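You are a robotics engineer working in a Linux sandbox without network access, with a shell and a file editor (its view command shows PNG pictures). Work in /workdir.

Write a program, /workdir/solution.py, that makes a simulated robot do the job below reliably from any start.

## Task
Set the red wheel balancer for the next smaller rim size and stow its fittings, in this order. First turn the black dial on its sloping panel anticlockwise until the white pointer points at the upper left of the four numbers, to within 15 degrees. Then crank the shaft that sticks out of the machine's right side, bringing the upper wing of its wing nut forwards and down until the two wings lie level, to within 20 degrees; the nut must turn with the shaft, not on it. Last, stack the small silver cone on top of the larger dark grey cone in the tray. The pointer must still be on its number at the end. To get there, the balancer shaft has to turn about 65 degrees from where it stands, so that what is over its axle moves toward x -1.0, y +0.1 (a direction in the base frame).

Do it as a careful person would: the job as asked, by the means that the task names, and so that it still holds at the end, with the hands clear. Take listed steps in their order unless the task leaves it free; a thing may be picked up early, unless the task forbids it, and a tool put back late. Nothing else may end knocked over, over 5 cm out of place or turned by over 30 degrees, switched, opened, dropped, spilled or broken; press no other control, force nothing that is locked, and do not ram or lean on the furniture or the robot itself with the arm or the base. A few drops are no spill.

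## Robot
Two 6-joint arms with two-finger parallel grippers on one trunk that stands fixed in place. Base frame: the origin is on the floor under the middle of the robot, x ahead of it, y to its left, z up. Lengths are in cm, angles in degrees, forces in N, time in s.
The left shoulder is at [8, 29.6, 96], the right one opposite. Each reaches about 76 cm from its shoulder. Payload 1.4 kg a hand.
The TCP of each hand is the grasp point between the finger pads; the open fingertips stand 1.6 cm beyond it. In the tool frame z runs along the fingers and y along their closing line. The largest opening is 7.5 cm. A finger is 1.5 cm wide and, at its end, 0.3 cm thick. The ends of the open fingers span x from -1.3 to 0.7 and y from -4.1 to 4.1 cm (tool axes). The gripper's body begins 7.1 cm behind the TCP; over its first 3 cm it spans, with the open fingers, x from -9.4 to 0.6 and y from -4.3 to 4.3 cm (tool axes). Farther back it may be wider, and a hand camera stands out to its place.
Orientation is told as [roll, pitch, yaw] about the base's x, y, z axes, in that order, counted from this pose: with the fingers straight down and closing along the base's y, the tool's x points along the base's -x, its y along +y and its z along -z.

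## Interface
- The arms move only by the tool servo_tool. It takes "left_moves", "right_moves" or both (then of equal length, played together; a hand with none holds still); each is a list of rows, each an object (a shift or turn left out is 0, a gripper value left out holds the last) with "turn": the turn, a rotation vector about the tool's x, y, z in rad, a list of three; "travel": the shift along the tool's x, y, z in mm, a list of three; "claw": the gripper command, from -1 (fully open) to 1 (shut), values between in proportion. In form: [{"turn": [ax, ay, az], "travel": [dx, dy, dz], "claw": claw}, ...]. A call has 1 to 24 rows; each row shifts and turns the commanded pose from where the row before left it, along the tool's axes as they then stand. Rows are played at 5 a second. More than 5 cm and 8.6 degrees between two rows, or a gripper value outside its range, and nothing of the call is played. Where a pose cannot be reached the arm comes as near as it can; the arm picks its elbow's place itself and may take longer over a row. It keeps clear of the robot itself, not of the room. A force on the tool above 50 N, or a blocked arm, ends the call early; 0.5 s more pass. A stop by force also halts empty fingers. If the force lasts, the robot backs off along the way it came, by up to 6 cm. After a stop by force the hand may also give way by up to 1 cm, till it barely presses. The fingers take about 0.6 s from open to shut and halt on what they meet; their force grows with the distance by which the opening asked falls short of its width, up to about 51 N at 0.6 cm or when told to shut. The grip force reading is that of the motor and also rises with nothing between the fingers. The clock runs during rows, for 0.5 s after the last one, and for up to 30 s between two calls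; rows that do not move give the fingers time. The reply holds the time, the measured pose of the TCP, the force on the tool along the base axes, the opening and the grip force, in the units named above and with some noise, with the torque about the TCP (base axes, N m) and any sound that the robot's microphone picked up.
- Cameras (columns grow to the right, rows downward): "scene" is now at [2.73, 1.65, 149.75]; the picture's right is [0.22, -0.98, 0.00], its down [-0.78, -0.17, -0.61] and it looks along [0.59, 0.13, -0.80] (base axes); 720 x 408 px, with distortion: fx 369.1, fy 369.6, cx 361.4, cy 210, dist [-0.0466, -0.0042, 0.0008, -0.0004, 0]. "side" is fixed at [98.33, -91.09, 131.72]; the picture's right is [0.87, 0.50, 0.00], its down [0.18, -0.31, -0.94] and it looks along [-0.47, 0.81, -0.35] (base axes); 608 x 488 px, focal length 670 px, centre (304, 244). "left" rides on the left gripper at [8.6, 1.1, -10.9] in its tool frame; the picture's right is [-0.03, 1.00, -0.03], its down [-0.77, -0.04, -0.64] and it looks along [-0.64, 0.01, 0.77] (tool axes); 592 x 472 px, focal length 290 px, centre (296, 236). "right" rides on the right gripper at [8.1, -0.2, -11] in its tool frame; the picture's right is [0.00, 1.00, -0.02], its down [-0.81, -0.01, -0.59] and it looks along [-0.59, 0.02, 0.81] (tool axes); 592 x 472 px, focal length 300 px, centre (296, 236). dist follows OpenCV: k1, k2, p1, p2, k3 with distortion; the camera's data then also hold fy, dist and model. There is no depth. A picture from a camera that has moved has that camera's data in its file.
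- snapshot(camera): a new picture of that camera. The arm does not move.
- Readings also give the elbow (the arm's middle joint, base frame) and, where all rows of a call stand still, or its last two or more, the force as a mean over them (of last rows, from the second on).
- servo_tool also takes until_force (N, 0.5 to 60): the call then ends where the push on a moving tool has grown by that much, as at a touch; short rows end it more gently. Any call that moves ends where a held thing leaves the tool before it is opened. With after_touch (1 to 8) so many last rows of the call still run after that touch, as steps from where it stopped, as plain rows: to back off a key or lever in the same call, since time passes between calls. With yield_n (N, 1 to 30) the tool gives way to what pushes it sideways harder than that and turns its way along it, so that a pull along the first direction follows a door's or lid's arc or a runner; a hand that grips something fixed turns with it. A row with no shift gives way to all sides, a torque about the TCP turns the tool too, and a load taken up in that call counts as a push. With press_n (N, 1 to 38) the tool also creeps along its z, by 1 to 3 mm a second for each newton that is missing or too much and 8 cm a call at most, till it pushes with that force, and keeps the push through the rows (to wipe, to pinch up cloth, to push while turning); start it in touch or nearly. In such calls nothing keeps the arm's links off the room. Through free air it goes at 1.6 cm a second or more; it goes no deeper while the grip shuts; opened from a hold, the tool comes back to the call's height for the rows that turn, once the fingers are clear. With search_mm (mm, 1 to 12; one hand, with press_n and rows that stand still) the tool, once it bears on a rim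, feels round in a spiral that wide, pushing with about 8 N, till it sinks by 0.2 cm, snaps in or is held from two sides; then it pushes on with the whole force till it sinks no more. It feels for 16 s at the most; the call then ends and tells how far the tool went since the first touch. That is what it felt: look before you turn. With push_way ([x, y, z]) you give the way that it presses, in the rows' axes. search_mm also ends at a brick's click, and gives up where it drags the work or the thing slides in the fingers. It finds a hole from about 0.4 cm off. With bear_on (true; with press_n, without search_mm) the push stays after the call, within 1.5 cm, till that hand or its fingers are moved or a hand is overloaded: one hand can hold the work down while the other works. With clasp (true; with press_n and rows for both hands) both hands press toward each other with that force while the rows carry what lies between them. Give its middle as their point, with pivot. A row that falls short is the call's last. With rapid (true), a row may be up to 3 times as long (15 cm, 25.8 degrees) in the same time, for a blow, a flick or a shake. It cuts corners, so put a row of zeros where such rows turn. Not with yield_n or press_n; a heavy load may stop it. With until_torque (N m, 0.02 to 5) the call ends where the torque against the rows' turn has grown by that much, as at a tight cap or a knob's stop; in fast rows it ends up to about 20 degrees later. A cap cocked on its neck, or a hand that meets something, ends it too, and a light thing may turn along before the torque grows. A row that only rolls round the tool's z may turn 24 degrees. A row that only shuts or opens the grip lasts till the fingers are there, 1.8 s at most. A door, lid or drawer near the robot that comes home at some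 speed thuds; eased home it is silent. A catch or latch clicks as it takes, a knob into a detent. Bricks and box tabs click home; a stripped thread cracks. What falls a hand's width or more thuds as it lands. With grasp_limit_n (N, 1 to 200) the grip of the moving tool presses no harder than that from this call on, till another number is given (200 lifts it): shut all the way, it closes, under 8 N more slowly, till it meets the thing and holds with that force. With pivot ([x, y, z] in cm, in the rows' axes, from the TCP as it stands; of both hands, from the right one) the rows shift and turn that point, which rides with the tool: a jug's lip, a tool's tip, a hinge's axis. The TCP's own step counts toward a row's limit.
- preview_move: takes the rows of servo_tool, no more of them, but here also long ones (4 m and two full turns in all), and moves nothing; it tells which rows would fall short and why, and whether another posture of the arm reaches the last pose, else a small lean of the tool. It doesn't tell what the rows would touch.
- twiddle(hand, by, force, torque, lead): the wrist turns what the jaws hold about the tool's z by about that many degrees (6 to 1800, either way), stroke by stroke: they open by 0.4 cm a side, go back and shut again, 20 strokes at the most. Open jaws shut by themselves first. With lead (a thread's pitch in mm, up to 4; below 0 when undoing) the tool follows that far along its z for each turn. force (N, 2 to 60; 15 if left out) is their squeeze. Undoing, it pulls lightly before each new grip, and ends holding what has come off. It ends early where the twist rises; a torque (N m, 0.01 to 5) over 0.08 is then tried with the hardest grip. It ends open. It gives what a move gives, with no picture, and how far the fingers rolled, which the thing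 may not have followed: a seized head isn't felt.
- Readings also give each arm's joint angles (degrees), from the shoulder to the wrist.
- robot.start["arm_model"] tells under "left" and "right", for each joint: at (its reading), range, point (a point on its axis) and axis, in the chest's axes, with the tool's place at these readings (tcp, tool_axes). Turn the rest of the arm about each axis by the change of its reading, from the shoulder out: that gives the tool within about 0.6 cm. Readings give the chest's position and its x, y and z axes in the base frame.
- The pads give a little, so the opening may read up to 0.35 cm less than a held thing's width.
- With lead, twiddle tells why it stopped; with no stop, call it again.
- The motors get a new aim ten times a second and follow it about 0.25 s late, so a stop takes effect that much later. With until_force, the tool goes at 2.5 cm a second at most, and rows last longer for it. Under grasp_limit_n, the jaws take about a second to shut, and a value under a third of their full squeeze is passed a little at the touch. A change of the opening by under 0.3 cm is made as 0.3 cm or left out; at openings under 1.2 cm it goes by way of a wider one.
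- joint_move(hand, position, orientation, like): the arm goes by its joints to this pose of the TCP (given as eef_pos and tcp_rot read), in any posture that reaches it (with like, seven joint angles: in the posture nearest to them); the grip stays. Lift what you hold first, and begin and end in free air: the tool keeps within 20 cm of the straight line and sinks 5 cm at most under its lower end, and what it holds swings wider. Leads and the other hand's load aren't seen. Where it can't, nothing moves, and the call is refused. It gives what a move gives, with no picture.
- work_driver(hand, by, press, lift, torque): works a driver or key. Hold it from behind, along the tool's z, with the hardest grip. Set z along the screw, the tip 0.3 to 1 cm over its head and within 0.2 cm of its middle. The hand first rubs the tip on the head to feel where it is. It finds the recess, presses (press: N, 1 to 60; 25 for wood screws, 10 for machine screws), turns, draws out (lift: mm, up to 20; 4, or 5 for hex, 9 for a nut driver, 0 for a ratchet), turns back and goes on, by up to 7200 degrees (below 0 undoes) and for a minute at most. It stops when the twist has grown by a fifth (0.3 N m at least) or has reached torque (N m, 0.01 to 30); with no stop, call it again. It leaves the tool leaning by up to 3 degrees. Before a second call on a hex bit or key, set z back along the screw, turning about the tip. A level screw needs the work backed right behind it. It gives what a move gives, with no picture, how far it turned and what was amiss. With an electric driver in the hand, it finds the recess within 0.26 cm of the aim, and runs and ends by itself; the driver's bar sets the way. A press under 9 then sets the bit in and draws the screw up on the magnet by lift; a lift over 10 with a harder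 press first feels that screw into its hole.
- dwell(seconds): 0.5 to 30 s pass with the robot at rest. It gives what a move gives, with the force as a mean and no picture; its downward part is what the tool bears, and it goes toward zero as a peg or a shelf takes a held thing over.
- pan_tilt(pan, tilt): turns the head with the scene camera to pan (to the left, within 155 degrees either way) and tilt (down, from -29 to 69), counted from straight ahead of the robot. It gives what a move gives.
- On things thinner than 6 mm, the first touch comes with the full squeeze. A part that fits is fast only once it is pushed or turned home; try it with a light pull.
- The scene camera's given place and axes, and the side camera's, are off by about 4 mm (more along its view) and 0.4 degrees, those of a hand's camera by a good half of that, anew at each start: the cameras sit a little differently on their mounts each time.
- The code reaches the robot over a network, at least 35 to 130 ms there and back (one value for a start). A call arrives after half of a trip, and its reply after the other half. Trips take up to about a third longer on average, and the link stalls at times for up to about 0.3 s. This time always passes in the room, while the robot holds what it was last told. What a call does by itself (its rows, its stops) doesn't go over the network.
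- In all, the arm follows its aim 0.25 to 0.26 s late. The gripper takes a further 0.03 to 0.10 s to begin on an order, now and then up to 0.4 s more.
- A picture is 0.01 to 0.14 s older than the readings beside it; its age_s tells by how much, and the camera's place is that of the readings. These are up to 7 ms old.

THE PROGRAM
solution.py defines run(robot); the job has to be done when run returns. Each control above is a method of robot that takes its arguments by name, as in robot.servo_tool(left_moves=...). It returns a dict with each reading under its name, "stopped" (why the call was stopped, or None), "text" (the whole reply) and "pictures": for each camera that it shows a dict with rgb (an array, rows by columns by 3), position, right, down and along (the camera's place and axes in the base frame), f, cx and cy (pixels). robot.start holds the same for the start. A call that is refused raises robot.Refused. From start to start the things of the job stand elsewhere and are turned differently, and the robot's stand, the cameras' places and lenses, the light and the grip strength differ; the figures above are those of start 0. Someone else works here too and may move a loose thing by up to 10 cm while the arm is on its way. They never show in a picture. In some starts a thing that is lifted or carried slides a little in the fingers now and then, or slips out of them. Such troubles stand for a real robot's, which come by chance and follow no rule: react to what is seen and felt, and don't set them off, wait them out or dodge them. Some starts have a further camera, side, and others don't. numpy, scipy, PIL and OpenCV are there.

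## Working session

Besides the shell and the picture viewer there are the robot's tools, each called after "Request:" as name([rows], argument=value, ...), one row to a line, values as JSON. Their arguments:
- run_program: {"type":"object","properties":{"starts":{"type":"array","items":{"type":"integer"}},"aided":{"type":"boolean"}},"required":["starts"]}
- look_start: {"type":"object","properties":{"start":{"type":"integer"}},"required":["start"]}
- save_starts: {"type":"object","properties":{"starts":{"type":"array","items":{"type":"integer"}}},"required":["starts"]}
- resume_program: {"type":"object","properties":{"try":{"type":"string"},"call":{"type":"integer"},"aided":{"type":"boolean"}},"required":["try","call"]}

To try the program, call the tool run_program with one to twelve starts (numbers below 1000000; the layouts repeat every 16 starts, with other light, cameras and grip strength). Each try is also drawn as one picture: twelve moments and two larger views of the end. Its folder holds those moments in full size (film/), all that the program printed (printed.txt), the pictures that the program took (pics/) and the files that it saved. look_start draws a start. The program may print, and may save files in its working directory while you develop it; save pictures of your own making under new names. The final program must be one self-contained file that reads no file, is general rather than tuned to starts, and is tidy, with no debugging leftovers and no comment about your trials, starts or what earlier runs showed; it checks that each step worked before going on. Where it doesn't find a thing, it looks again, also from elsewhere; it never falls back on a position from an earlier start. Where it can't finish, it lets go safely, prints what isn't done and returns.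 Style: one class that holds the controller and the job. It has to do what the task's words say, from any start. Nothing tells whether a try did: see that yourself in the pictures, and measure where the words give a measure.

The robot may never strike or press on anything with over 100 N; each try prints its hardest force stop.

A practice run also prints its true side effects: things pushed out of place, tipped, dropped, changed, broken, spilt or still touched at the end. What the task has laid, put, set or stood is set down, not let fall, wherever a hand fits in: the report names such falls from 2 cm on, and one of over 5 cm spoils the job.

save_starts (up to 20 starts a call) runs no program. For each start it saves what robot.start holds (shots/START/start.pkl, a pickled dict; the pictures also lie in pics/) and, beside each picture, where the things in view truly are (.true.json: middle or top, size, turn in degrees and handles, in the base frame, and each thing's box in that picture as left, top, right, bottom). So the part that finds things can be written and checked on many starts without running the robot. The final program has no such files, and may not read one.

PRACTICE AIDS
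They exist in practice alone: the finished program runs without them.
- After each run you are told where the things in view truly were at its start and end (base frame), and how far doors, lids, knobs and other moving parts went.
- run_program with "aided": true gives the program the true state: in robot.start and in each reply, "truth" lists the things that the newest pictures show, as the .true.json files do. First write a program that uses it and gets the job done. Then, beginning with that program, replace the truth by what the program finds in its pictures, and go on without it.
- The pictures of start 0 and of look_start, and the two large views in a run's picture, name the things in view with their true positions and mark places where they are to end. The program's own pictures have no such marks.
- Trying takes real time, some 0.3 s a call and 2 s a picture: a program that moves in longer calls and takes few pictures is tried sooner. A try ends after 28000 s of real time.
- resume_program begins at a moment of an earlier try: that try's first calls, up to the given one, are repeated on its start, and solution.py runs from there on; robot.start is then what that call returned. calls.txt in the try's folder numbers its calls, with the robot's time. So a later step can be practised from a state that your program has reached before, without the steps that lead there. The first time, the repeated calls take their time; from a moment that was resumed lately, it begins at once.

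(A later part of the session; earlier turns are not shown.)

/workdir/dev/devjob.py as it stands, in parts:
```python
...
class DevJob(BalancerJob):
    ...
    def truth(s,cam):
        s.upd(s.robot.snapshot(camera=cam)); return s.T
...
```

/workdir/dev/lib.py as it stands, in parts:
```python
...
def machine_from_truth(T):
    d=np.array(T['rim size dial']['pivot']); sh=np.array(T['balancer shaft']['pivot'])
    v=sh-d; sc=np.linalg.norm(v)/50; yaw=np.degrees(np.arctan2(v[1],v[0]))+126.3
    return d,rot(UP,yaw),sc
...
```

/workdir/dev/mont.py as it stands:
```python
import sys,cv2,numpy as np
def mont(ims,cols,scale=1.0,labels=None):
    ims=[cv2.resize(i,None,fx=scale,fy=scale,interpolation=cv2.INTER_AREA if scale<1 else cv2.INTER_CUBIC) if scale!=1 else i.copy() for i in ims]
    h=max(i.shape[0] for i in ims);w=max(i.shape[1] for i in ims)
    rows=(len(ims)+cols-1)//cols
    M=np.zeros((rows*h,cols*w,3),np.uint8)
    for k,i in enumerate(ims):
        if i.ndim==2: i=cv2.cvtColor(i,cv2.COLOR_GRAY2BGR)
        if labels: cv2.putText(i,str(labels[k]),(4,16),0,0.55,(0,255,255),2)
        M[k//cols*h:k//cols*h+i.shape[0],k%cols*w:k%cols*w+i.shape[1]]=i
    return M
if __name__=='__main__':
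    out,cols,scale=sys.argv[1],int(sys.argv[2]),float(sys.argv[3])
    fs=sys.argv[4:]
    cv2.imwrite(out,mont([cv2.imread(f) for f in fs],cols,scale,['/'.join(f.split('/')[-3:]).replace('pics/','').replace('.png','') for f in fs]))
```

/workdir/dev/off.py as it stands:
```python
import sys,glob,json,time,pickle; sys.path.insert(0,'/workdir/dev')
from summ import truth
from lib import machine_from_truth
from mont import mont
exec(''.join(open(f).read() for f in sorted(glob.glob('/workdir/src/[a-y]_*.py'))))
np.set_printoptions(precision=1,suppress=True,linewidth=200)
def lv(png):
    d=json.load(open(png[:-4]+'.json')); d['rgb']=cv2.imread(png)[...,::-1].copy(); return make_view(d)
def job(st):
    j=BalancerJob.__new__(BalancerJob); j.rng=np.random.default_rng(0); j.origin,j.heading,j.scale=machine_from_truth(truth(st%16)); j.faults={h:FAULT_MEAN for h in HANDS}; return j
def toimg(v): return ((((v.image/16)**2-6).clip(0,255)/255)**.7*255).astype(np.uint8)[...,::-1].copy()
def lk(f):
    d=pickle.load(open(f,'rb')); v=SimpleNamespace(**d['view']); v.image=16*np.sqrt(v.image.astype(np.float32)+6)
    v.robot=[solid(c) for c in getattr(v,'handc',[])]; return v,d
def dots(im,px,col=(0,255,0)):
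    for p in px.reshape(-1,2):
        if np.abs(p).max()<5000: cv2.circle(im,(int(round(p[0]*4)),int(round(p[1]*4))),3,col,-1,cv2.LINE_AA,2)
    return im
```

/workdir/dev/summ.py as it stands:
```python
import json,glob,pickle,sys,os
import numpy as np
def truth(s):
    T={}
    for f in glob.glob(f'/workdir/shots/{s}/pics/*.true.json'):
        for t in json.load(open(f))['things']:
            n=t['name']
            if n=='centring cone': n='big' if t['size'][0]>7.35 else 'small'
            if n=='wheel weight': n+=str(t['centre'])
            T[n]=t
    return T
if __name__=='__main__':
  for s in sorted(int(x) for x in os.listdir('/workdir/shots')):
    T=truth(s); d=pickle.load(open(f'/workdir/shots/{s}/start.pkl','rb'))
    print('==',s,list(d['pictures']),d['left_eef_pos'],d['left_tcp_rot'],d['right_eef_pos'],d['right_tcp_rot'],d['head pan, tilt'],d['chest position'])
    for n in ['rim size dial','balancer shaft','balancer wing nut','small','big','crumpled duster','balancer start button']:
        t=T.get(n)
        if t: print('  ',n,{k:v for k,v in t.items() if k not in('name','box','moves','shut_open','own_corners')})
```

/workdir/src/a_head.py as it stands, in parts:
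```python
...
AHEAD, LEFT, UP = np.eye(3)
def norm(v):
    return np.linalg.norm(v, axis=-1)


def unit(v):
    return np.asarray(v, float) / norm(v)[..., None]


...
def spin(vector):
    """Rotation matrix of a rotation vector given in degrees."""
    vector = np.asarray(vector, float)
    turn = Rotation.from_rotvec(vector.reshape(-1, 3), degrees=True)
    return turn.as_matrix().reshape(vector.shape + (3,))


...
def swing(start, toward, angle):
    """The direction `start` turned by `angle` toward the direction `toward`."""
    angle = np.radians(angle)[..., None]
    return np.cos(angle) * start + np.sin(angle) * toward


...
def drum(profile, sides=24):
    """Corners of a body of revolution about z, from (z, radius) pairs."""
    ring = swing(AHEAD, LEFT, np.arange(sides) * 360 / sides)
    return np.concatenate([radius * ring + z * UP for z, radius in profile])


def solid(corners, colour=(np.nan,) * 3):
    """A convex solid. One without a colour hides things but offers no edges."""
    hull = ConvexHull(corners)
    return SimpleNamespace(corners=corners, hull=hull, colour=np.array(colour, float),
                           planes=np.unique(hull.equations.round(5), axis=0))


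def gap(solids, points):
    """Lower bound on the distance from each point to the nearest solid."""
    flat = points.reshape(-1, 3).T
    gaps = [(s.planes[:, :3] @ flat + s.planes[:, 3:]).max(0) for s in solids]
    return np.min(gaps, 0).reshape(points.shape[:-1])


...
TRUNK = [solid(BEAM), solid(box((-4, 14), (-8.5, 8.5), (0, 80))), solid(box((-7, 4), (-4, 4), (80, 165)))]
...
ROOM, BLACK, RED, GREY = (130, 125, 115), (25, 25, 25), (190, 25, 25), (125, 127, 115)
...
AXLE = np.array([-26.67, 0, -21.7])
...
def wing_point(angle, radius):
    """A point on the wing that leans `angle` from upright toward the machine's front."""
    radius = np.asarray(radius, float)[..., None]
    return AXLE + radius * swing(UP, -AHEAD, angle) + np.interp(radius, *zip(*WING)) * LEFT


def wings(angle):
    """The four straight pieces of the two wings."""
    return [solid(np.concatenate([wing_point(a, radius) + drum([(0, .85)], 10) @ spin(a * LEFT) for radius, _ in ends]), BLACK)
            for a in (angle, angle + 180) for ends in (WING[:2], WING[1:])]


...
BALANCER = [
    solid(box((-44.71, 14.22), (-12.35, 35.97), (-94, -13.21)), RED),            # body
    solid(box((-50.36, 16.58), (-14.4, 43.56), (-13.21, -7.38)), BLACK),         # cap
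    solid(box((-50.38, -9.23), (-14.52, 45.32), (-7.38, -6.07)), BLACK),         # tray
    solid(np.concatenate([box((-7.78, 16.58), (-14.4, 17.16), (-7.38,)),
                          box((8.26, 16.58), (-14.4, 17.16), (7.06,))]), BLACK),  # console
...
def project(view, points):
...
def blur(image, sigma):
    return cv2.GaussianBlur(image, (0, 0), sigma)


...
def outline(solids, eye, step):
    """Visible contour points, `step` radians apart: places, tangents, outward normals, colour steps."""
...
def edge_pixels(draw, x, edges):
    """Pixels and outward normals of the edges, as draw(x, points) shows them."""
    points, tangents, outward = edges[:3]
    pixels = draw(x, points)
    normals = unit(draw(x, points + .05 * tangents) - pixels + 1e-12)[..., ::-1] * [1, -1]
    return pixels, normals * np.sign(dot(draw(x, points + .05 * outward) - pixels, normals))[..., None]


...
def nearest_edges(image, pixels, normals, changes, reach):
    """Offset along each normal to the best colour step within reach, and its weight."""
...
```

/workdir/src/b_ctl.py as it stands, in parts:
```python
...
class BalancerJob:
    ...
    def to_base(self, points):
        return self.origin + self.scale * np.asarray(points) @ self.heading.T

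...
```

Request:
run_program(starts=[3,8,14,11], aided=true)

```text
start 3: the program crashed; ended at 84 s after 62 calls; force stops 3, the hardest at 54 N; side effects: none; picture: runs/015_start3/film.png
truly, at the start (base frame, cm): rim size dial middle [75.0, -11.6, 95.2], turned to 160.0 degrees (shut 0.0, open 240.0); balancer shaft middle [31.7, -22.1, 72.3], turned to 25.0 degrees (shut 0.0, open 360.0); centring cone middle [53.3, 16.3, 89.2], turned -130.0 degrees; centring cone middle [45.3, 5.3, 89.4], turned 126.0 degrees; wheel weight middle [45.9, 24.8, 87.8], turned -105.0 degrees; wheel weight middle [38.0, 13.5, 87.9], turned -106.0 degrees; balancer wing nut middle [24.9, -30.2, 72.3], turned to 0.0 degrees (shut 0.0, open 180.0); wheel weight middle [56.7, 36.0, 87.8], turned -124.0 degrees; balancer start button middle [66.9, -19.1, 93.4], slid to -0.0 (shut 0.0, open 0.6); balancer calibrate button middle [70.9, -22.5, 98.1], slid to -0.0 (shut 0.0, open 0.6); spanner middle [65.8, 35.5, 87.8], turned -130.0 degrees; wheel weight middle [65.6, 46.5, 88.0], turned -134.0 degrees; crumpled duster middle [62.2, 4.7, 90.5], its own corners [[59.7, 19.8, 87.5], [48.6, -0.1, 87.6], [65.4, -9.0, 89.0], [75.4, 10.6, 87.5]], 53% lying open
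truly, at the end (base frame, cm): rim size dial middle [75.0, -11.6, 95.2], turned to 160.0 degrees (shut 0.0, open 240.0); balancer shaft middle [31.7, -22.1, 72.3], turned to 38.1 degrees (shut 0.0, open 360.0); centring cone middle [53.3, 16.3, 89.2], turned -130.0 degrees; centring cone middle [45.3, 5.3, 89.4], turned 126.0 degrees; balancer wing nut middle [24.9, -30.2, 72.3], turned to 0.2 degrees (shut 0.0, open 180.0); wheel weight middle [45.9, 24.8, 87.8], turned -105.0 degrees
truly, parts that move: rim size dial turns from 0 (shut) to 240 (open) degrees: 160 at the start, 160 to 160 on the way, 160 at the end; balancer shaft turns from 0 (shut) to 360 (open) degrees: 25 at the start, 25 to 39.3 on the way, 38.1 at the end; balancer wing nut turns from 0 (shut) to 180 (open) degrees: 0 at the start, 0 to 0.2 on the way, 0.2 at the end; balancer start button slides from 0 (shut) to 6 (open) mm: -0 at the start, -0 to -0 on the way, -0 at the end; balancer calibrate button slides from 0 (shut) to 6 (open) mm: -0 at the start, -0 to -0 on the way, -0 at the end
Traceback (most recent call last):
  File "solution.py", line 859, in run
    j=DevJob(robot); j.clear_the_view(); j.find_balancer(); j.crank_shaft()
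                                                            ~~~~~~~~~~~~~^^
  File "solution.py", line 816, in crank_shaft
    angle = self.read_wing(plan, aim)
  File "solution.py", line 799, in read_wing
    raise RuntimeError("the wing nut cannot be seen")
RuntimeError: the wing nut cannot be seen

start 8: the program crashed; ended at 103 s after 71 calls; force stops 3, the hardest at 57 N; side effects: balancer nut is still touched; picture: runs/015_start8/film.png
truly, at the start (base frame, cm): rim size dial middle [76.8, -13.1, 96.6], turned to 160.0 degrees (shut 0.0, open 240.0); balancer shaft middle [32.5, -20.7, 73.4], turned to 25.0 degrees (shut 0.0, open 360.0); centring cone middle [56.9, 16.6, 90.5], turned -134.0 degrees; centring cone middle [49.2, 8.1, 90.8], turned -44.0 degrees; wheel weight middle [51.7, 25.3, 89.1], turned -111.0 degrees; wheel weight middle [41.5, 15.6, 89.2], turned 73.0 degrees; balancer wing nut middle [25.0, -28.4, 73.4], turned to 0.0 degrees (shut 0.0, open 180.0); wheel weight middle [61.7, 36.7, 89.1], turned -121.0 degrees; balancer start button middle [68.2, -20.1, 94.8], slid to -0.0 (shut 0.0, open 0.6); spanner middle [72.2, 34.5, 89.1], turned -140.0 degrees; balancer calibrate button middle [72.0, -23.8, 99.6], slid to -0.0 (shut 0.0, open 0.6); wheel weight middle [70.8, 46.7, 89.1], turned -135.0 degrees; crumpled duster middle [64.9, 4.0, 92.0], its own corners [[64.3, 19.1, 88.9], [50.6, 0.4, 88.9], [66.2, -10.1, 89.9], [78.4, 8.7, 88.8]], 49% lying open; weights bag middle [82.1, 20.2, 90.0]
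truly, at the end (base frame, cm): rim size dial middle [76.8, -13.1, 96.6], turned to 160.0 degrees (shut 0.0, open 240.0); balancer shaft middle [32.5, -20.7, 73.4], turned to 40.7 degrees (shut 0.0, open 360.0); centring cone middle [56.9, 16.6, 90.5], turned -134.0 degrees; centring cone middle [49.2, 8.1, 90.8], turned -44.0 degrees; balancer wing nut middle [25.0, -28.4, 73.4], turned to 0.1 degrees (shut 0.0, open 180.0)
truly, parts that move: rim size dial turns from 0 (shut) to 240 (open) degrees: 160 at the start, 160 to 160 on the way, 160 at the end; balancer shaft turns from 0 (shut) to 360 (open) degrees: 25 at the start, 25 to 41.1 on the way, 40.7 at the end; balancer wing nut turns from 0 (shut) to 180 (open) degrees: 0 at the start, 0 to 0.1 on the way, 0.1 at the end; balancer start button slides from 0 (shut) to 6 (open) mm: -0 at the start, -0 to -0 on the way, -0 at the end; balancer calibrate button slides from 0 (shut) to 6 (open) mm: -0 at the start, -0 to -0 on the way, -0 at the end
Traceback (most recent call last):
  File "solution.py", line 859, in run
    j=DevJob(robot); j.clear_the_view(); j.find_balancer(); j.crank_shaft()
                                                            ~~~~~~~~~~~~~^^
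  File "solution.py", line 821, in crank_shaft
    raise RuntimeError("the wings do not come level")
RuntimeError: the wings do not come level

start 14: the program crashed; ended at 57 s after 37 calls; force stops 0; side effects: none; picture: runs/015_start14/film.png
truly, at the start (base frame, cm): rim size dial middle [68.1, -37.3, 95.9], turned to 160.0 degrees (shut 0.0, open 240.0); balancer shaft middle [22.9, -42.1, 72.5], turned to 25.0 degrees (shut 0.0, open 360.0); centring cone middle [49.9, -6.1, 89.8], turned -138.0 degrees; centring cone middle [41.5, -19.6, 90.2], turned 119.0 degrees; wheel weight middle [34.4, -7.4, 88.4], turned 74.0 degrees; wheel weight middle [55.9, 12.7, 88.4], turned -122.0 degrees; wheel weight middle [44.1, 4.7, 88.4], turned -118.0 degrees; wheel weight middle [67.2, 23.4, 88.4], turned -140.0 degrees; crumpled duster middle [57.1, -19.3, 91.0], its own corners [[57.5, -4.0, 88.1], [42.3, -22.6, 88.0], [56.9, -34.0, 88.1], [71.3, -15.3, 88.1]], 51% lying open; balancer wing nut middle [14.9, -49.3, 72.5], turned to 0.0 degrees (shut 0.0, open 180.0); spanner middle [65.4, 11.3, 88.3], turned -136.0 degrees; balancer start button middle [58.9, -43.8, 94.1], slid to -0.0 (shut 0.0, open 0.6); balancer calibrate button middle [62.5, -47.7, 98.9], slid to -0.0 (shut 0.0, open 0.6)
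truly, at the end (base frame, cm): rim size dial middle [68.1, -37.3, 95.9], turned to 160.0 degrees (shut 0.0, open 240.0); balancer shaft middle [22.9, -42.1, 72.5], turned to 85.3 degrees (shut 0.0, open 360.0); centring cone middle [49.9, -6.1, 89.8], turned -138.0 degrees; centring cone middle [41.5, -19.6, 90.2], turned 119.0 degrees; balancer wing nut middle [14.9, -49.3, 72.5], turned to 0.2 degrees (shut 0.0, open 180.0)
truly, parts that move: rim size dial turns from 0 (shut) to 240 (open) degrees: 160 at the start, 160 to 160 on the way, 160 at the end; balancer shaft turns from 0 (shut) to 360 (open) degrees: 25 at the start, 25 to 85.3 on the way, 85.3 at the end; balancer wing nut turns from 0 (shut) to 180 (open) degrees: 0 at the start, 0 to 0.2 on the way, 0.2 at the end; balancer start button slides from 0 (shut) to 6 (open) mm: -0 at the start, -0 to -0 on the way, -0 at the end; balancer calibrate button slides from 0 (shut) to 6 (open) mm: -0 at the start, -0 to -0 on the way, -0 at the end
Traceback (most recent call last):
  File "solution.py", line 859, in run
    j=DevJob(robot); j.clear_the_view(); j.find_balancer(); j.crank_shaft()
                                                            ~~~~~~~~~~~~~^^
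  File "solution.py", line 816, in crank_shaft
    angle = self.read_wing(plan, aim)
  File "solution.py", line 799, in read_wing
    raise RuntimeError("the wing nut cannot be seen")
RuntimeError: the wing nut cannot be seen

start 11: the program crashed; ended at 60 s after 37 calls; force stops 0; side effects: none; picture: runs/015_start11/film.png
truly, at the start (base frame, cm): rim size dial middle [83.1, 25.7, 96.4], turned to 160.0 degrees (shut 0.0, open 240.0); balancer shaft middle [60.5, -12.9, 73.3], turned to 25.0 degrees (shut 0.0, open 360.0); centring cone middle [47.8, 29.5, 90.3], turned -84.0 degrees; centring cone middle [53.4, 14.3, 90.6], turned -135.0 degrees; wheel weight middle [36.7, 44.5, 89.0], turned -73.0 degrees; wheel weight middle [34.5, 59.9, 89.0], turned -80.0 degrees; wheel weight middle [35.6, 31.1, 89.0], turned -67.0 degrees; spanner middle [42.6, 52.9, 88.9], turned -82.0 degrees; balancer wing nut middle [61.6, -23.5, 73.3], turned to 0.0 degrees (shut 0.0, open 180.0); wheel weight middle [39.5, 15.2, 89.0], turned -50.0 degrees; weights bag middle [61.4, 50.7, 90.0]
truly, at the end (base frame, cm): rim size dial middle [83.1, 25.7, 96.4], turned to 160.0 degrees (shut 0.0, open 240.0); balancer shaft middle [60.5, -12.9, 73.3], turned to 91.6 degrees (shut 0.0, open 360.0); centring cone middle [47.8, 29.5, 90.3], turned -84.0 degrees; centring cone middle [53.4, 14.3, 90.6], turned -135.0 degrees; balancer wing nut middle [61.6, -23.5, 73.3], turned to 0.2 degrees (shut 0.0, open 180.0); wheel weight middle [34.5, 59.9, 89.0], turned -80.0 degrees; wheel weight middle [36.7, 44.5, 89.0], turned -73.0 degrees; spanner middle [42.6, 52.9, 88.9], turned -82.0 degrees; wheel weight middle [35.6, 31.1, 89.0], turned -67.0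 degrees; wheel weight middle [39.5, 15.2, 89.0], turned -50.0 degrees
truly, parts that move: rim size dial turns from 0 (shut) to 240 (open) degrees: 160 at the start, 160 to 160 on the way, 160 at the end; balancer shaft turns from 0 (shut) to 360 (open) degrees: 25 at the start, 25 to 91.6 on the way, 91.6 at the end; balancer wing nut turns from 0 (shut) to 180 (open) degrees: 0 at the start, 0 to 0.2 on the way, 0.2 at the end
Traceback (most recent call last):
  File "solution.py", line 859, in run
    j=DevJob(robot); j.clear_the_view(); j.find_balancer(); j.crank_shaft()
                                                            ~~~~~~~~~~~~~^^
  File "solution.py", line 816, in crank_shaft
    angle = self.read_wing(plan, aim)
  File "solution.py", line 799, in read_wing
    raise RuntimeError("the wing nut cannot be seen")
RuntimeError: the wing nut cannot be seen
```

```bash
cd /workdir && for d in runs/015_*; do echo $d; cat $d/log.txt; done
```

```text
runs/015_start11
  29.2 look right True (237, 0.77) err [ 0.7 -0.2  0.1  1.2 -0.9  0.5] moved [ 0.9 -0.2  1. ]
  29.2 plan [ 4.4 10.2 -5.2] 9.5
  32.2 look right True (158, 0.78) err [ 0.7 -0.3 -0.1  1.5 -0.8  0.3] moved [ 0.  -0.1 -0.1]
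wing (array([24.6]), 41, np.float64(0.5), array([[0.3]]))
  32.2 wing 24.58421251790351 (25.0, 0.0)
  35.8 look right True (138, 0.85) err [ 0.8 -0.3 -0.1  1.2 -0.6  0.3] moved [ 0.1 -0.  -0.1]
  45.5   leg 52.292106258951755 56.7 F [ 4.4 -1.6 -0.4] w 0.0 q [   8.   48.   75.   53.   -0. -107.] lag [-0.   0.   0.3]
  45.5 look right True (132, 0.79) err [ 0.8 -0.1 -0.2  1.2 -0.4  0.2] moved [ 0.   0.1 -0.1]
  53.9   leg 88.0 91.6 F [-0.3 -1.   2. ] w 0.0 q [   9.   50.   87.   39.   -3. -106.] lag [0. 0. 0.]
  55.5 look right True (110, 0.72) err [ 0.7 -0.2 -0.3  1.5 -0.5  0.2] moved [-0.  -0.  -0.1]
wing (array([100.4]), 25, np.float64(0.14), array([[0.5]]))
  55.5 wing None (91.6, 0.2)
  57.7 look right True (146, 0.82) err [ 0.8 -0.  -0.2  1.1 -0.1  0.2] moved [0.  0.  0.1]
wing (array([96.1]), 43, np.float64(0.23), array([[0.5]]))
  57.7 wing None (91.6, 0.2)
  59.6 look right True (178, 0.92) err [ 0.6 -0.1 -0.2  1.5 -0.6  0.4] moved [-0. -0.  0.]
wing (array([97.6]), 41, np.float64(0.26), array([[0.8]]))
  59.6 wing None (91.6, 0.2)
runs/015_start14
  29.2 look right True (79, 0.84) err [-3.3 -0.8 -1.1 -5.2  2.2 -3. ] moved [-3.4 -1.  -0.8]
  29.2 plan [ 1.8  9.6 -3.5] 7.0
  32.6 look right True (77, 0.76) err [-2.8 -1.5 -0.8 -5.   1.1 -2.7] moved [-0.1 -0.   0.1]
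wing (array([24.]), 43, np.float64(0.47), array([[0.3]]))
  32.6 wing 23.96779278907869 (25.0, 0.0)
  35.9 look right True (86, 0.77) err [-2.7 -1.6 -0.5 -5.   0.3 -2.6] moved [-0.1  0.1  0.1]
  44.2   >> right hand out of reach, approached as far as the arm can: row 2 (row 2: the arm would meet the robot's body; short by 0.4 cm and 1.0 degrees)
  44.2   leg 51.98389639453934 49.4 F [0.4 1.6 1.8] w 0.07 q [-100.   40.  125.   64.   20.   63.] lag [0.3 0.1 0.6]
  44.2 look right True (77, 0.76) err [-2.7 -1.2 -1.1 -5.6  0.7 -3.1] moved [ 0.1  0.1 -0.1]
  45.2   >> right hand out of reach, approached as far as the arm can: row 1 (row 1: the arm would meet the robot's body; short by 0.5 cm and 1.0 degrees)
  46.0   >> right hand out of reach, approached as far as the arm can: row 1 (row 1: the arm would meet the robot's body; short by 0.4 cm and 1.0 degrees)
  46.9   >> right hand out of reach, approached as far as the arm can: row 2 (row 2: the arm would meet the robot's body; short by 0.3 cm and 1.0 degrees)
  47.7   >> right hand out of reach, approached as far as the arm can: row 1 (row 1: the arm would meet the robot's body; short by 0.5 cm and 1.0 degrees)
  48.4   >> right hand out of reach, approached as far as the arm can: row 1 (row 1: the arm would meet the robot's body; short by 0.4 cm and 1.0 degrees)
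  51.2   leg 88.0 85.3 F [1.1 1.3 2.7] w 0.07 q [-103.   57.  116.   66.   18.   50.] lag [-0.1  0.1  0.7]
  52.7 look right True (78, 0.66) err [-2.6 -0.8 -1.5 -5.7  1.4 -3. ] moved [ 0.1  0.  -0. ]
wing (array([80.4]), 30, np.float64(0.14), array([[0.3]]))
  52.7 wing None (85.3, 0.2)
  54.6 look right True (88, 0.71) err [-2.7 -0.7 -1.6 -5.6  1.6 -3.1] moved [ 0. -0. -0.]
wing (array([80.2]), 59, np.float64(0.28), array([[0.2]]))
  54.6 wing None (85.3, 0.2)
  56.5 look right True (72, 0.65) err [-2.9 -0.8 -1.3 -5.6  1.6 -3.1] moved [ 0. -0.  0.]
wing (array([82.5]), 34, np.float64(0.19), array([[0.3]]))
  56.5 wing None (85.3, 0.2)
runs/015_start3
  28.4 look right True (121, 0.84) err [ 0.  -0.1  0.3 -1.7  2.3 -1.1] moved [ 0.2 -0.1  0.6]
  28.4 plan [ 1.6 12.6 -6.4] 7.0
  30.9 look right True (99, 0.82) err [ 0.1 -0.   0.3 -1.7  2.4 -0.9] moved [ 0.  0. -0.]
wing (array([23.7]), 63, np.float64(0.38), array([[0.3]]))
  30.9 wing 23.65267200693663 (25.0, 0.0)
  34.3 look right True (88, 0.76) err [ 0.2 -0.   0.3 -1.8  2.4 -0.8] moved [ 0. -0. -0.]
  43.6   leg 51.82633600346831 39.2 F [13.9 -1.2 22.9] w 0.08 q [  2.  23. 136.  48.  13. -74.] lag [ 1.2 -0.4  0.7]
  43.6 look right True (90, 0.77) err [ 0.3 -0.3  0.4 -2.3  2.1 -1.4] moved [ 0.1 -0.1  0.1]
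  46.7 STOP stopped in row 3 (right hand): the force on the tool passed its limit at 52 N (the readings are from after the stop); the commanded pose is now the measured one
  46.7   leg 88.0 38.8 F [ 0.3 -1.2  3.2] w 0.08 q [  3.  20. 138.  47.  10. -73.] lag [ 3.2 -1.1  4.9]
  47.9 look right True (96, 0.88) err [-0.  -0.3  0.1 -2.1  2.2 -1.5] moved [-0.2 -0.  -0.2]
wing (array([38.7]), 42, np.float64(0.44), array([[0.2]]))
  47.9 wing 38.700648149676404 (39.0, 0.1)
  51.7 look right True (89, 0.78) err [ 0.2 -0.1  0.3 -1.7  2.5 -1. ] moved [-0.   0.1 -0.1]
  60.5   leg 60.38217171800532 39.3 F [24.4 -2.3 39.6] w 0.09 q [  3.  20. 138.  45.  12. -72.] lag [ 1.6 -0.3  1.4]
  60.5 look right True (87, 0.77) err [ 0.4 -0.4  0.7 -2.5  1.6 -1.4] moved [ 0.2 -0.1  0.2]
  61.7 STOP stopped in row 2 (right hand): the force on the tool passed its limit at 54 N (the readings are from after the stop); the commanded pose is now the measured one
  61.7   leg 96.0 38.7 F [ 1.7 -2.9  3.8] w 0.08 q [  3.  20. 138.  47.  10. -72.] lag [ 3.2 -1.   6.2]
  62.9 look right True (97, 0.88) err [-0.2 -0.3  0.2 -2.2  2.5 -1.6] moved [-0.2  0.  -0.1]
wing (array([37.7]), 35, np.float64(0.39), array([[0.3]]))
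  62.9 wing 37.657974346476436 (39.0, 0.2)
  66.7 look right True (89, 0.8) err [ 0.2 -0.   0.3 -1.8  2.3 -1. ] moved [-0.1  0.1 -0.1]
  76.2 STOP stopped in row 3 (right hand): the force on the tool passed its limit at 53 N (the readings are from after the stop); the commanded pose is now the measured one
  76.2   leg 63.96967849425654 38.7 F [ 0.4 -0.8  2.6] w 0.08 q [  3.  20. 138.  49.   9. -73.] lag [ 1.9 -1.5  2.6]
  76.2 look right True (82, 0.8) err [-0.1 -0.2  0.4 -2.6  2.3 -1.2] moved [-0.  -0.1  0. ]
  78.7 STOP stopped in row 8 (right hand): the force on the tool changed by as much as was asked; the commanded pose now lies on the row's line, as far along as the tool got
  78.7   leg 104.0 38.8 F [ 0.6 -0.5  2.2] w 0.08 q [  3.  19. 139.  47.   9. -72.] lag [ 2.9 -1.5  7.2]
  79.8 look right True (99, 0.92) err [-0.2 -0.3  0.2 -2.2  2.4 -1.7] moved [-0.1  0.  -0. ]
wing (array([62.8]), 2, np.float64(0.01), array([[1.6]]))
  79.8 wing None (39.1, 0.2)
  81.5 look right True (101, 0.87) err [-0.1 -0.3  0.  -2.   2.4 -1.6] moved [ 0. -0. -0.]
wing (array([26.1]), 5, np.float64(0.06), array([[1.3]]))
  81.5 wing None (39.0, 0.2)
  83.7 look right True (114, 0.76) err [-0.1 -0.1 -0.1 -1.5  2.6 -1.4] moved [0.1 0.1 0.1]
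wing (array([35.5]), 34, np.float64(0.23), array([[0.5]]))
  83.7 wing None (38.1, 0.2)
runs/015_start8
  28.5 look right True (130, 0.88) err [-0.3  0.5  0.6 -2.6  1.2 -5.1] moved [-0.1  0.4  0.9]
  28.5 plan [ 1.9 18.  -6.2] 7.0
  31.3 look right True (122, 0.77) err [ 0.   0.3  0.5 -2.6  2.  -4.5] moved [ 0.2 -0.1 -0.1]
wing (array([24.4]), 60, np.float64(0.39), array([[0.4]]))
  31.3 wing 24.359173595952686 (25.0, 0.0)
  34.8 look right True (121, 0.79) err [ 0.   0.1  0.5 -2.6  2.2 -4.6] moved [ 0.  -0.1 -0. ]
  44.4   leg 52.17958679797634 41.0 F [11.8 -0.9 20.8] w 0.0 q [ 12.  14. 139.  47.  12. -70.] lag [ 1.1 -0.2  0.8]
  44.4 look right True (87, 0.8) err [ 0.1 -0.1  0.6 -2.6  1.5 -4.9] moved [ 0.  -0.2  0.1]
  47.7 STOP stopped in row 3 (right hand): the force on the tool passed its limit at 55 N (the readings are from after the stop); the commanded pose is now the measured one
  47.7   leg 88.0 40.9 F [ 0.5 -1.2  1.7] w 0.0 q [ 14.  13. 140.  48.   7. -67.] lag [ 3.2 -1.7  5.4]
  48.9 look right True (85, 0.76) err [-0.3 -0.   0.5 -2.6  1.3 -5.2] moved [-0.2 -0.  -0. ]
wing (array([42.4]), 57, np.float64(0.55), array([[0.2]]))
  48.9 wing 42.40944787907449 (40.9, 0.0)
  52.7 look right True (100, 0.74) err [-0.   0.1  0.5 -2.7  1.7 -4.7] moved [ 0.1  0.  -0. ]
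  60.4 STOP stopped in row 6 (right hand): the force on the tool passed its limit at 57 N (the readings are from after the stop); the commanded pose is now the measured one
  60.4   leg 65.20472393953725 40.7 F [ 1.5 -0.9  1. ] w 0.0 q [ 13.  13. 139.  49.   9. -68.] lag [ 2.3 -1.1  2.9]
  60.4 look right True (81, 0.8) err [-0.4 -0.1  0.6 -3.4  2.1 -4.9] moved [-0.2 -0.1  0. ]
  62.9 STOP stopped in row 8 (right hand): the force on the tool changed by as much as was asked; the commanded pose now lies on the row's line, as far along as the tool got
  62.9   leg 96.0 40.8 F [ 0.4 -0.   0.8] w 0.0 q [ 16.  12. 140.  47.   7. -65.] lag [ 3.2 -1.2  6.3]
  64.1 look right True (97, 0.79) err [-0.3  0.1  0.5 -2.7  1.  -5.3] moved [-0.   0.1  0. ]
wing (array([40.8]), 51, np.float64(0.49), array([[0.2]]))
  64.1 wing 40.84197117514335 (40.8, 0.1)
  68.2 look right True (98, 0.76) err [ 0.   0.1  0.5 -2.5  2.  -4.6] moved [ 0.1  0.  -0.1]
  76.5 STOP stopped in row 2 (right hand): the force on the tool passed its limit at 54 N (the readings are from after the stop); the commanded pose is now the measured one
  76.5   leg 68.42098558757166 40.7 F [ 1.5 -1.3  1.9] w 0.0 q [ 14.  13. 139.  49.   9. -68.] lag [ 2.5 -1.1  3.2]
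  76.5 look right True (86, 0.82) err [-0.3 -0.   0.6 -3.1  1.9 -5. ] moved [-0.1 -0.   0. ]
  79.1 STOP stopped in row 8 (right hand): the force on the tool changed by as much as was asked; the commanded pose now lies on the row's line, as far along as the tool got
  79.1   leg 104.0 40.8 F [0.4 0.2 1.2] w 0.0 q [ 16.  13. 139.  47.   7. -65.] lag [ 3.1 -1.1  7.2]
  80.2 look right True (97, 0.77) err [-0.3 -0.1  0.6 -2.4  1.1 -5.3] moved [-0.   0.1  0. ]
wing (array([41.]), 52, np.float64(0.53), array([[0.2]]))
  80.2 wing 41.036718460540875 (40.9, 0.1)
  84.3 look right True (102, 0.76) err [ 0.   0.1  0.5 -2.4  2.1 -4.6] moved [ 0.1  0.  -0.1]
  92.3 STOP stopped in row 7 (right hand): the force on the tool changed by as much as was asked; the commanded pose now lies on the row's line, as far along as the tool got
  92.3   leg 69.48130994029124 40.8 F [ 0.3 -0.8  1.8] w 0.0 q [ 14.  13. 140.  46.   9. -68.] lag [ 2.6 -0.9  2.7]
  92.3 look right True (84, 0.8) err [-0.1  0.1  0.4 -2.4  1.2 -5.2] moved [-0. -0.  0.]
  94.8 STOP stopped in row 8 (right hand): the force on the tool changed by as much as was asked; the commanded pose now lies on the row's line, as far along as the tool got
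  94.8   leg 112.0 40.8 F [0.5 0.6 0.8] w 0.0 q [ 16.  13. 140.  46.   6. -66.] lag [ 2.8 -1.6  7.9]
  96.2 look right True (87, 0.78) err [-0.4 -0.1  0.6 -2.4  1.1 -5.2] moved [-0.1  0.   0. ]
wing (array([41.7]), 52, np.float64(0.58), array([[0.2]]))
  96.2 wing 41.74465773734933 (40.9, 0.1)
```

```bash
cd /workdir && cat > dev/t17.py <<'E'
from off import *
ims=[]
for f in sys.argv[1:]:
    v,d=lk(f); im=toimg(v); a=d['T']['balancer shaft']['now']
    e=outline(BALANCER+wings(a)+v.robot,v.eye,6/300); ims.append(dots(im,project(v,e[0])))
    o,H,s=d['mach']; print(a,o+s*H@wing_point(a,11.9))
cv2.imwrite('/workdir/view/m1.png',mont(ims,3,.95))
E
python dev/t17.py runs/015_start3/v002* runs/015_start3/v006* runs/015_start8/v002* runs/015_start14/v003* runs/015_start11/v002* runs/015_start11/v003*; ls runs/015_start3/film runs/015_start8/film
```

```text
39.0 [ 16.7 -27.7  81.4]
38.1 [ 16.8 -27.8  81.5]
40.9 [ 16.7 -24.7  82.7]
85.3 [  3.8 -41.7  74.2]
91.6 [ 50.6 -28.1  72.6]
91.6 [ 50.6 -28.1  72.6]
runs/015_start3/film:
00_0s.png
01_8s.png
02_17s.png
03_23s.png
04_28s.png
05_39s.png
06_46s.png
07_56s.png
08_62s.png
09_72s.png
10_79s.png
11_84s.png

runs/015_start8/film:
00_0s.png
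01_9s.png
02_18s.png
03_24s.png
04_34s.png
05_44s.png
06_57s.png
07_68s.png
08_79s.png
09_84s.png
10_96s.png
11_103s.png
```

View /workdir/view/m1.png

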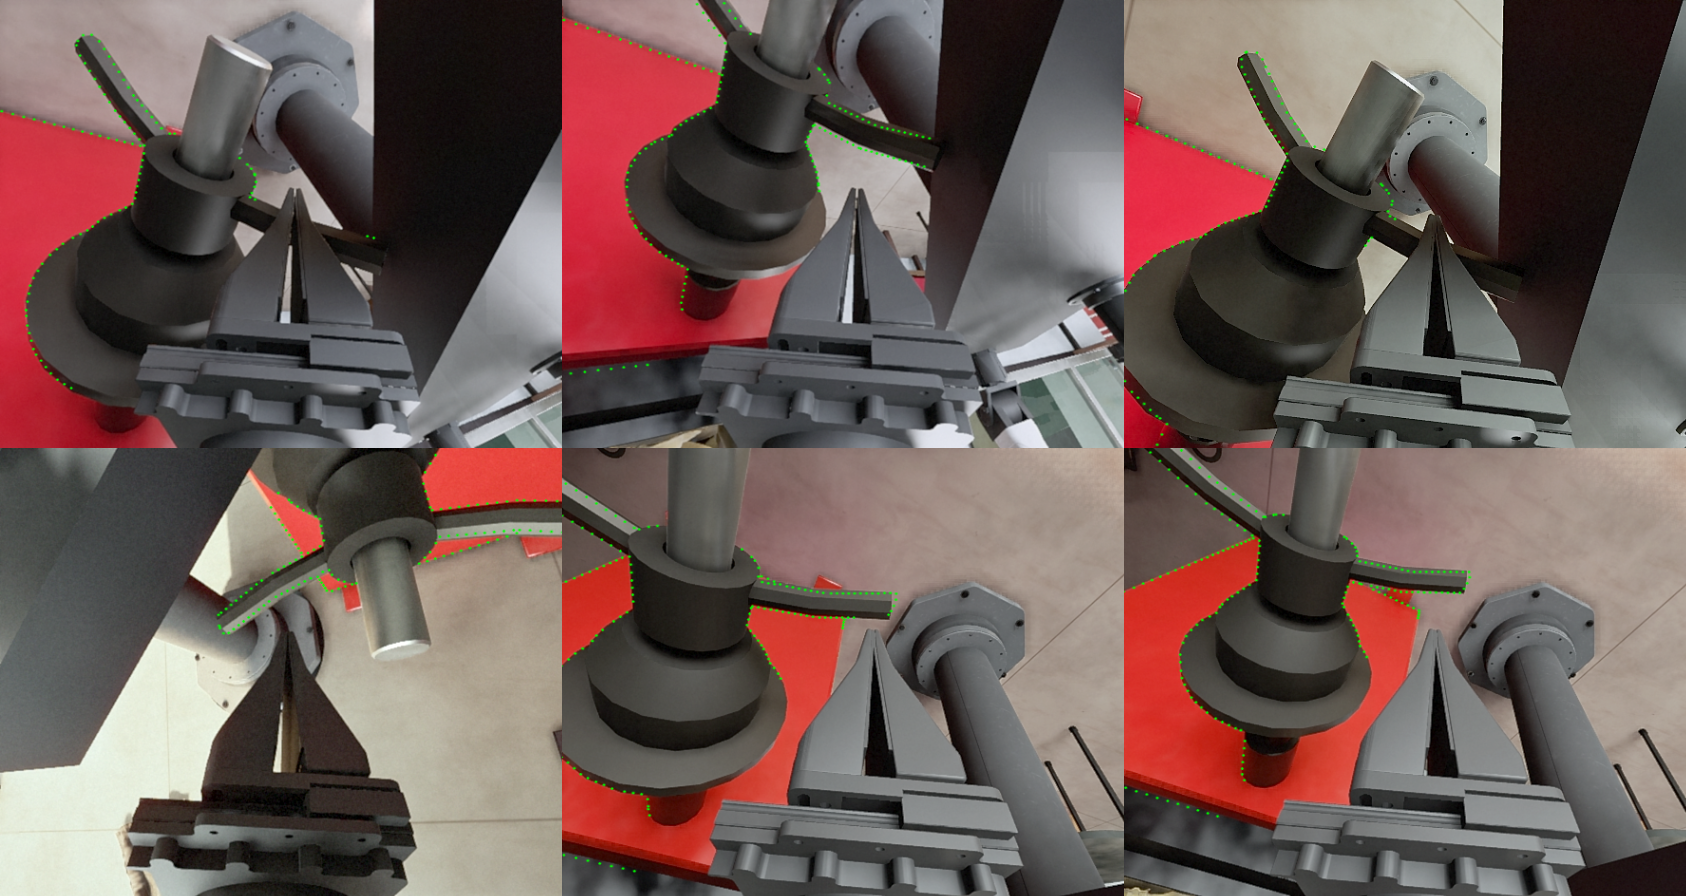

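View /workdir/runs/015_start8/film.png

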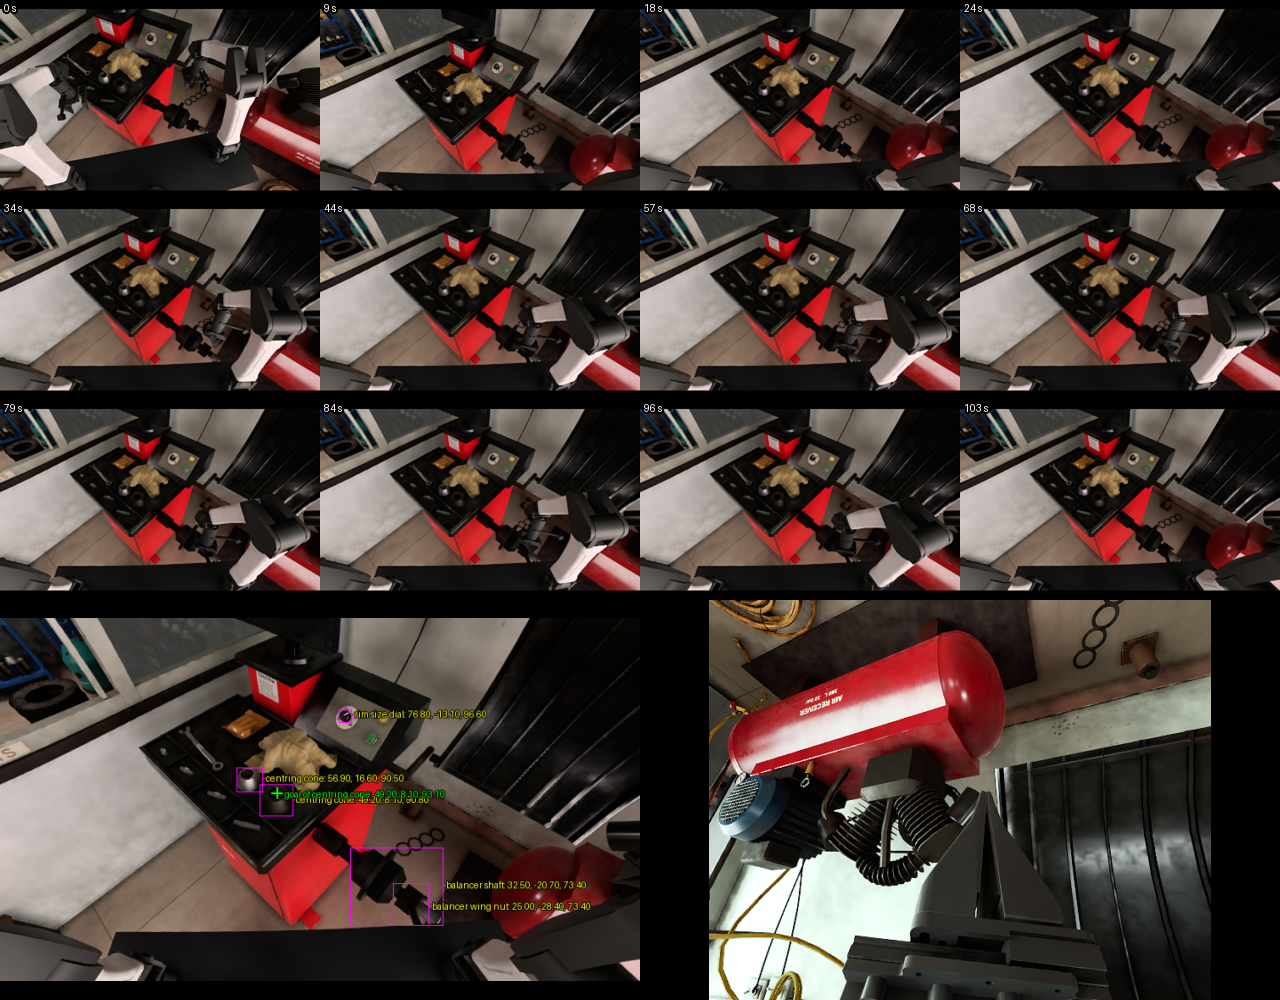

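```bash
cd /workdir && cat > dev/t18.py <<'E'
from off import *
for st in range(20):
    j=job(st); j.origin,j.heading,j.scale=machine_from_truth(truth(st))
    A=np.arange(25,91.)
    g=np.array([gap(TRUNK,j.to_base(wing_point(a,np.linspace(8,11.9,8)))).min()-.9 for a in A])
    print(st,truth(st)['balancer wing nut']['centre'] if 'balancer wing nut' in truth(st) else '', 'min gap',g.min().round(1),'at',A[g.argmin()],'first touch',A[g<0][:1])
E
python dev/t18.py; grep -a -i "chest" runs/015_start3/calls.txt | head -3; head -c 600 runs/015_start3/calls.txt
```

```text
0 [44.1, -21.8, 65.4] min gap 16.4 at 90.0 first touch []
1 [51.3, -21.4, 66.3] min gap 23.7 at 90.0 first touch []
2 [55.4, -16.8, 74.4] min gap 26.6 at 90.0 first touch []
3 [24.9, -30.2, 72.3] min gap -1.3 at 56.0 first touch [44.]
4 [24.9, -32.8, 72.0] min gap -1.1 at 56.0 first touch [45.]
5 [51.4, -40.0, 70.7] min gap 22.7 at 90.0 first touch []
6 [50.6, -29.1, 72.6] min gap 21.8 at 90.0 first touch []
7 [28.2, -23.9, 72.8] min gap 0.9 at 70.0 first touch []
8 [25.0, -28.4, 73.4] min gap -1.5 at 62.0 first touch [46.]
9 [30.1, -8.7, 64.2] min gap 6.2 at 90.0 first touch []
10  min gap 28.4 at 90.0 first touch []
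11 [61.6, -23.5, 73.3] min gap 33.3 at 90.0 first touch []
12 [53.4, -32.5, 71.9] min gap 24.7 at 90.0 first touch []
13  min gap 33.2 at 90.0 first touch []
14 [14.9, -49.3, 72.5] min gap -1.1 at 60.0 first touch [49.]
15 [45.9, -28.2, 65.1] min gap 18.2 at 90.0 first touch []
16 [44.1, -21.8, 65.4] min gap 16.4 at 90.0 first touch []
17  min gap 23.7 at 90.0 first touch []
18 [55.4, -16.8, 74.4] min gap 26.6 at 90.0 first touch []
19 [24.9, -30.2, 72.3] min gap -1.3 at 56.0 first touch [44.]
1 0.1 s snapshot
2 0.2 s snapshot
3 3.4 s servo_tool
4 6.9 s servo_tool
5 8.2 s pan_tilt
6 8.3 s snapshot
7 17.1 s pan_tilt
8 17.2 s snapshot
9 23.1 s servo_tool
10 28.4 s servo_tool
11 28.4 s snapshot
12 30.9 s servo_tool
13 31.0 s snapshot
14 32.4 s servo_tool
15 33.3 s servo_tool
16 34.3 s servo_tool
17 34.4 s snapshot
18 35.9 s servo_tool
19 37.1 s servo_tool
20 38.2 s servo_tool
21 39.4 s servo_tool
22 40.5 s servo_tool
23 41.9 s servo_tool
24 43.6 s servo_tool
25 43.6 s snapshot
26 45.6 s servo_tool
27 46.7 s servo_tool
28 47.9 s servo_tool
29 47.9 s snapshot
30 49.8 s servo_tool
31 50.7
```

Request:
save_starts(starts=[20,24,35,36,40,100003,100004,100008])

```text
shots/20: start.pkl, pics/000_scene.true.json, pics/000_right.true.json, pics/000_left.true.json, pics/000_side.true.json
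shots/24: start.pkl, pics/000_scene.true.json, pics/000_right.true.json, pics/000_left.true.json, pics/000_side.true.json
shots/35: start.pkl, pics/000_scene.true.json, pics/000_right.true.json, pics/000_left.true.json, pics/000_side.true.json
shots/36: start.pkl, pics/000_scene.true.json, pics/000_right.true.json, pics/000_left.true.json, pics/000_side.true.json
shots/40: start.pkl, pics/000_scene.true.json, pics/000_right.true.json, pics/000_left.true.json, pics/000_side.true.json
shots/100003: start.pkl, pics/000_scene.true.json, pics/000_right.true.json, pics/000_left.true.json, pics/000_side.true.json
shots/100004: start.pkl, pics/000_scene.true.json, pics/000_right.true.json, pics/000_left.true.json, pics/000_side.true.json
shots/100008: start.pkl, pics/000_scene.true.json, pics/000_right.true.json, pics/000_left.true.json, pics/000_side.true.json
```

```bash
cd /workdir && python - <<'E'
import sys; sys.path.insert(0,'dev')
from summ import truth
for s in (3,35,100003,4,20,36,100004,8,24,40,100008):
    T=truth(s); print(s,[T[n]['centre'] for n in ('rim size dial','balancer wing nut','small','big') if n in T])
E
```

```text
3 [[75.0, -11.6, 95.2], [24.9, -30.2, 72.3], [53.3, 16.3, 89.2], [45.3, 5.3, 89.4]]
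35 [[75.0, -11.6, 95.2], [24.9, -30.2, 72.3], [53.3, 16.3, 89.2], [45.3, 5.3, 89.4]]
100003 [[75.0, -11.6, 95.2], [24.9, -30.2, 72.3], [53.3, 16.3, 89.2], [45.3, 5.3, 89.4]]
4 [[76.0, -15.6, 95.1], [24.9, -32.8, 72.0], [55.0, 13.2, 89.0], [46.2, 1.7, 89.3]]
20 [[76.0, -15.6, 95.1], [24.9, -32.8, 72.0], [55.0, 13.2, 89.0], [46.2, 1.7, 89.3]]
36 [[76.0, -15.6, 95.1], [24.9, -32.8, 72.0], [55.0, 13.2, 89.0], [46.2, 1.7, 89.3]]
100004 [[76.0, -15.6, 95.1], [24.9, -32.8, 72.0], [55.0, 13.2, 89.0], [46.2, 1.7, 89.3]]
8 [[76.8, -13.1, 96.6], [25.0, -28.4, 73.4], [56.9, 16.6, 90.5], [49.2, 8.1, 90.8]]
24 [[76.8, -13.1, 96.6], [25.0, -28.4, 73.4], [56.9, 16.6, 90.5], [49.2, 8.1, 90.8]]
40 [[76.8, -13.1, 96.6], [25.0, -28.4, 73.4], [56.9, 16.6, 90.5], [49.2, 8.1, 90.8]]
100008 [[76.8, -13.1, 96.6], [25.0, -28.4, 73.4], [56.9, 16.6, 90.5], [49.2, 8.1, 90.8]]
```

```bash
cd /workdir && cat > dev/t19.py <<'E'
from off import *
import off
from scipy.optimize import least_squares
V=[lk(f) for f in sorted(glob.glob('/workdir/runs/015_*/v*.pkl'))]
P=np.array([-46.2,-47.4,-49.3,11.9,.85,7.8])
def mk(P,ang):
    W=((3,P[0]),(P[5],P[1]),(P[3],P[2])); out=[]
    for a in (ang,ang+180):
        for ends in (W[:2],W[1:]):
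            out.append(solid(np.concatenate([AXLE+r*swing(UP,-AHEAD,a)+y*LEFT+drum([(0,P[4])],10)@spin(a*LEFT) for r,y in ends]),BLACK))
    return out
def dist(P,ang,eye,rays):
    W=((3,P[0]),(P[5],P[1]),(P[3],P[2])); r=np.linspace(3,P[3]+1,200); y=np.interp(r,[w[0] for w in W]+[P[3]+1],[w[1] for w in W]+[P[2]+(P[2]-P[1])/(P[3]-P[5])])
    pts=np.concatenate([AXLE+r[:,None]*swing(UP,-AHEAD,a)+y[:,None]*LEFT for a in (ang,ang+180)])-eye
    return norm(np.cross(pts[None],rays[:,None])).min(1)-P[4]
for reach in (10,6,4):
    obs=[]
    for v,d in V:
        a=d['T']['balancer shaft']['now']; e=outline(BALANCER+mk(P,a)+v.robot,v.eye,3/300); l=e[0]-AXLE
        e=e[:,(l[:,1]<-44)&(norm(l[:,::2])>4.2)&(norm(l[:,::2])<11.4)]
        px,n=edge_pixels(lambda x,p:project(v,p),0,e); o,w=nearest_edges(blur(v.image,.8),px,n,e[3],reach)
        px=(px+o[:,None]*n)[w>.5]; rays=unit(np.c_[(px-v.centre)/v.focal,np.ones(len(px))]@v.axes.T); obs.append((a,v.eye,rays))
    f=lambda p:np.concatenate([dist(np.array([*p[:3],P[3],p[3],p[4]]),o[0]+p[5],*o[1:]) for o in obs])
    r=least_squares(f,[*P[:3],P[4],P[5],0],loss='soft_l1',f_scale=.1); p=r.x; P=np.array([*p[:3],P[3],p[3],p[4]]); print(p.round(2).tolist(),np.median(np.abs(r.fun)),len(r.fun))
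E
python dev/t19.py
```

```text
[-46.36, -47.32, -49.24, 0.79, 7.31, 0.04] 0.1192741275013634 1338
[-46.38, -47.43, -49.27, 0.84, 7.32, 0.3] 0.06474209985116414 1208
[-46.42, -47.45, -49.28, 0.86, 7.26, 0.22] 0.047175678960127754 1063
```

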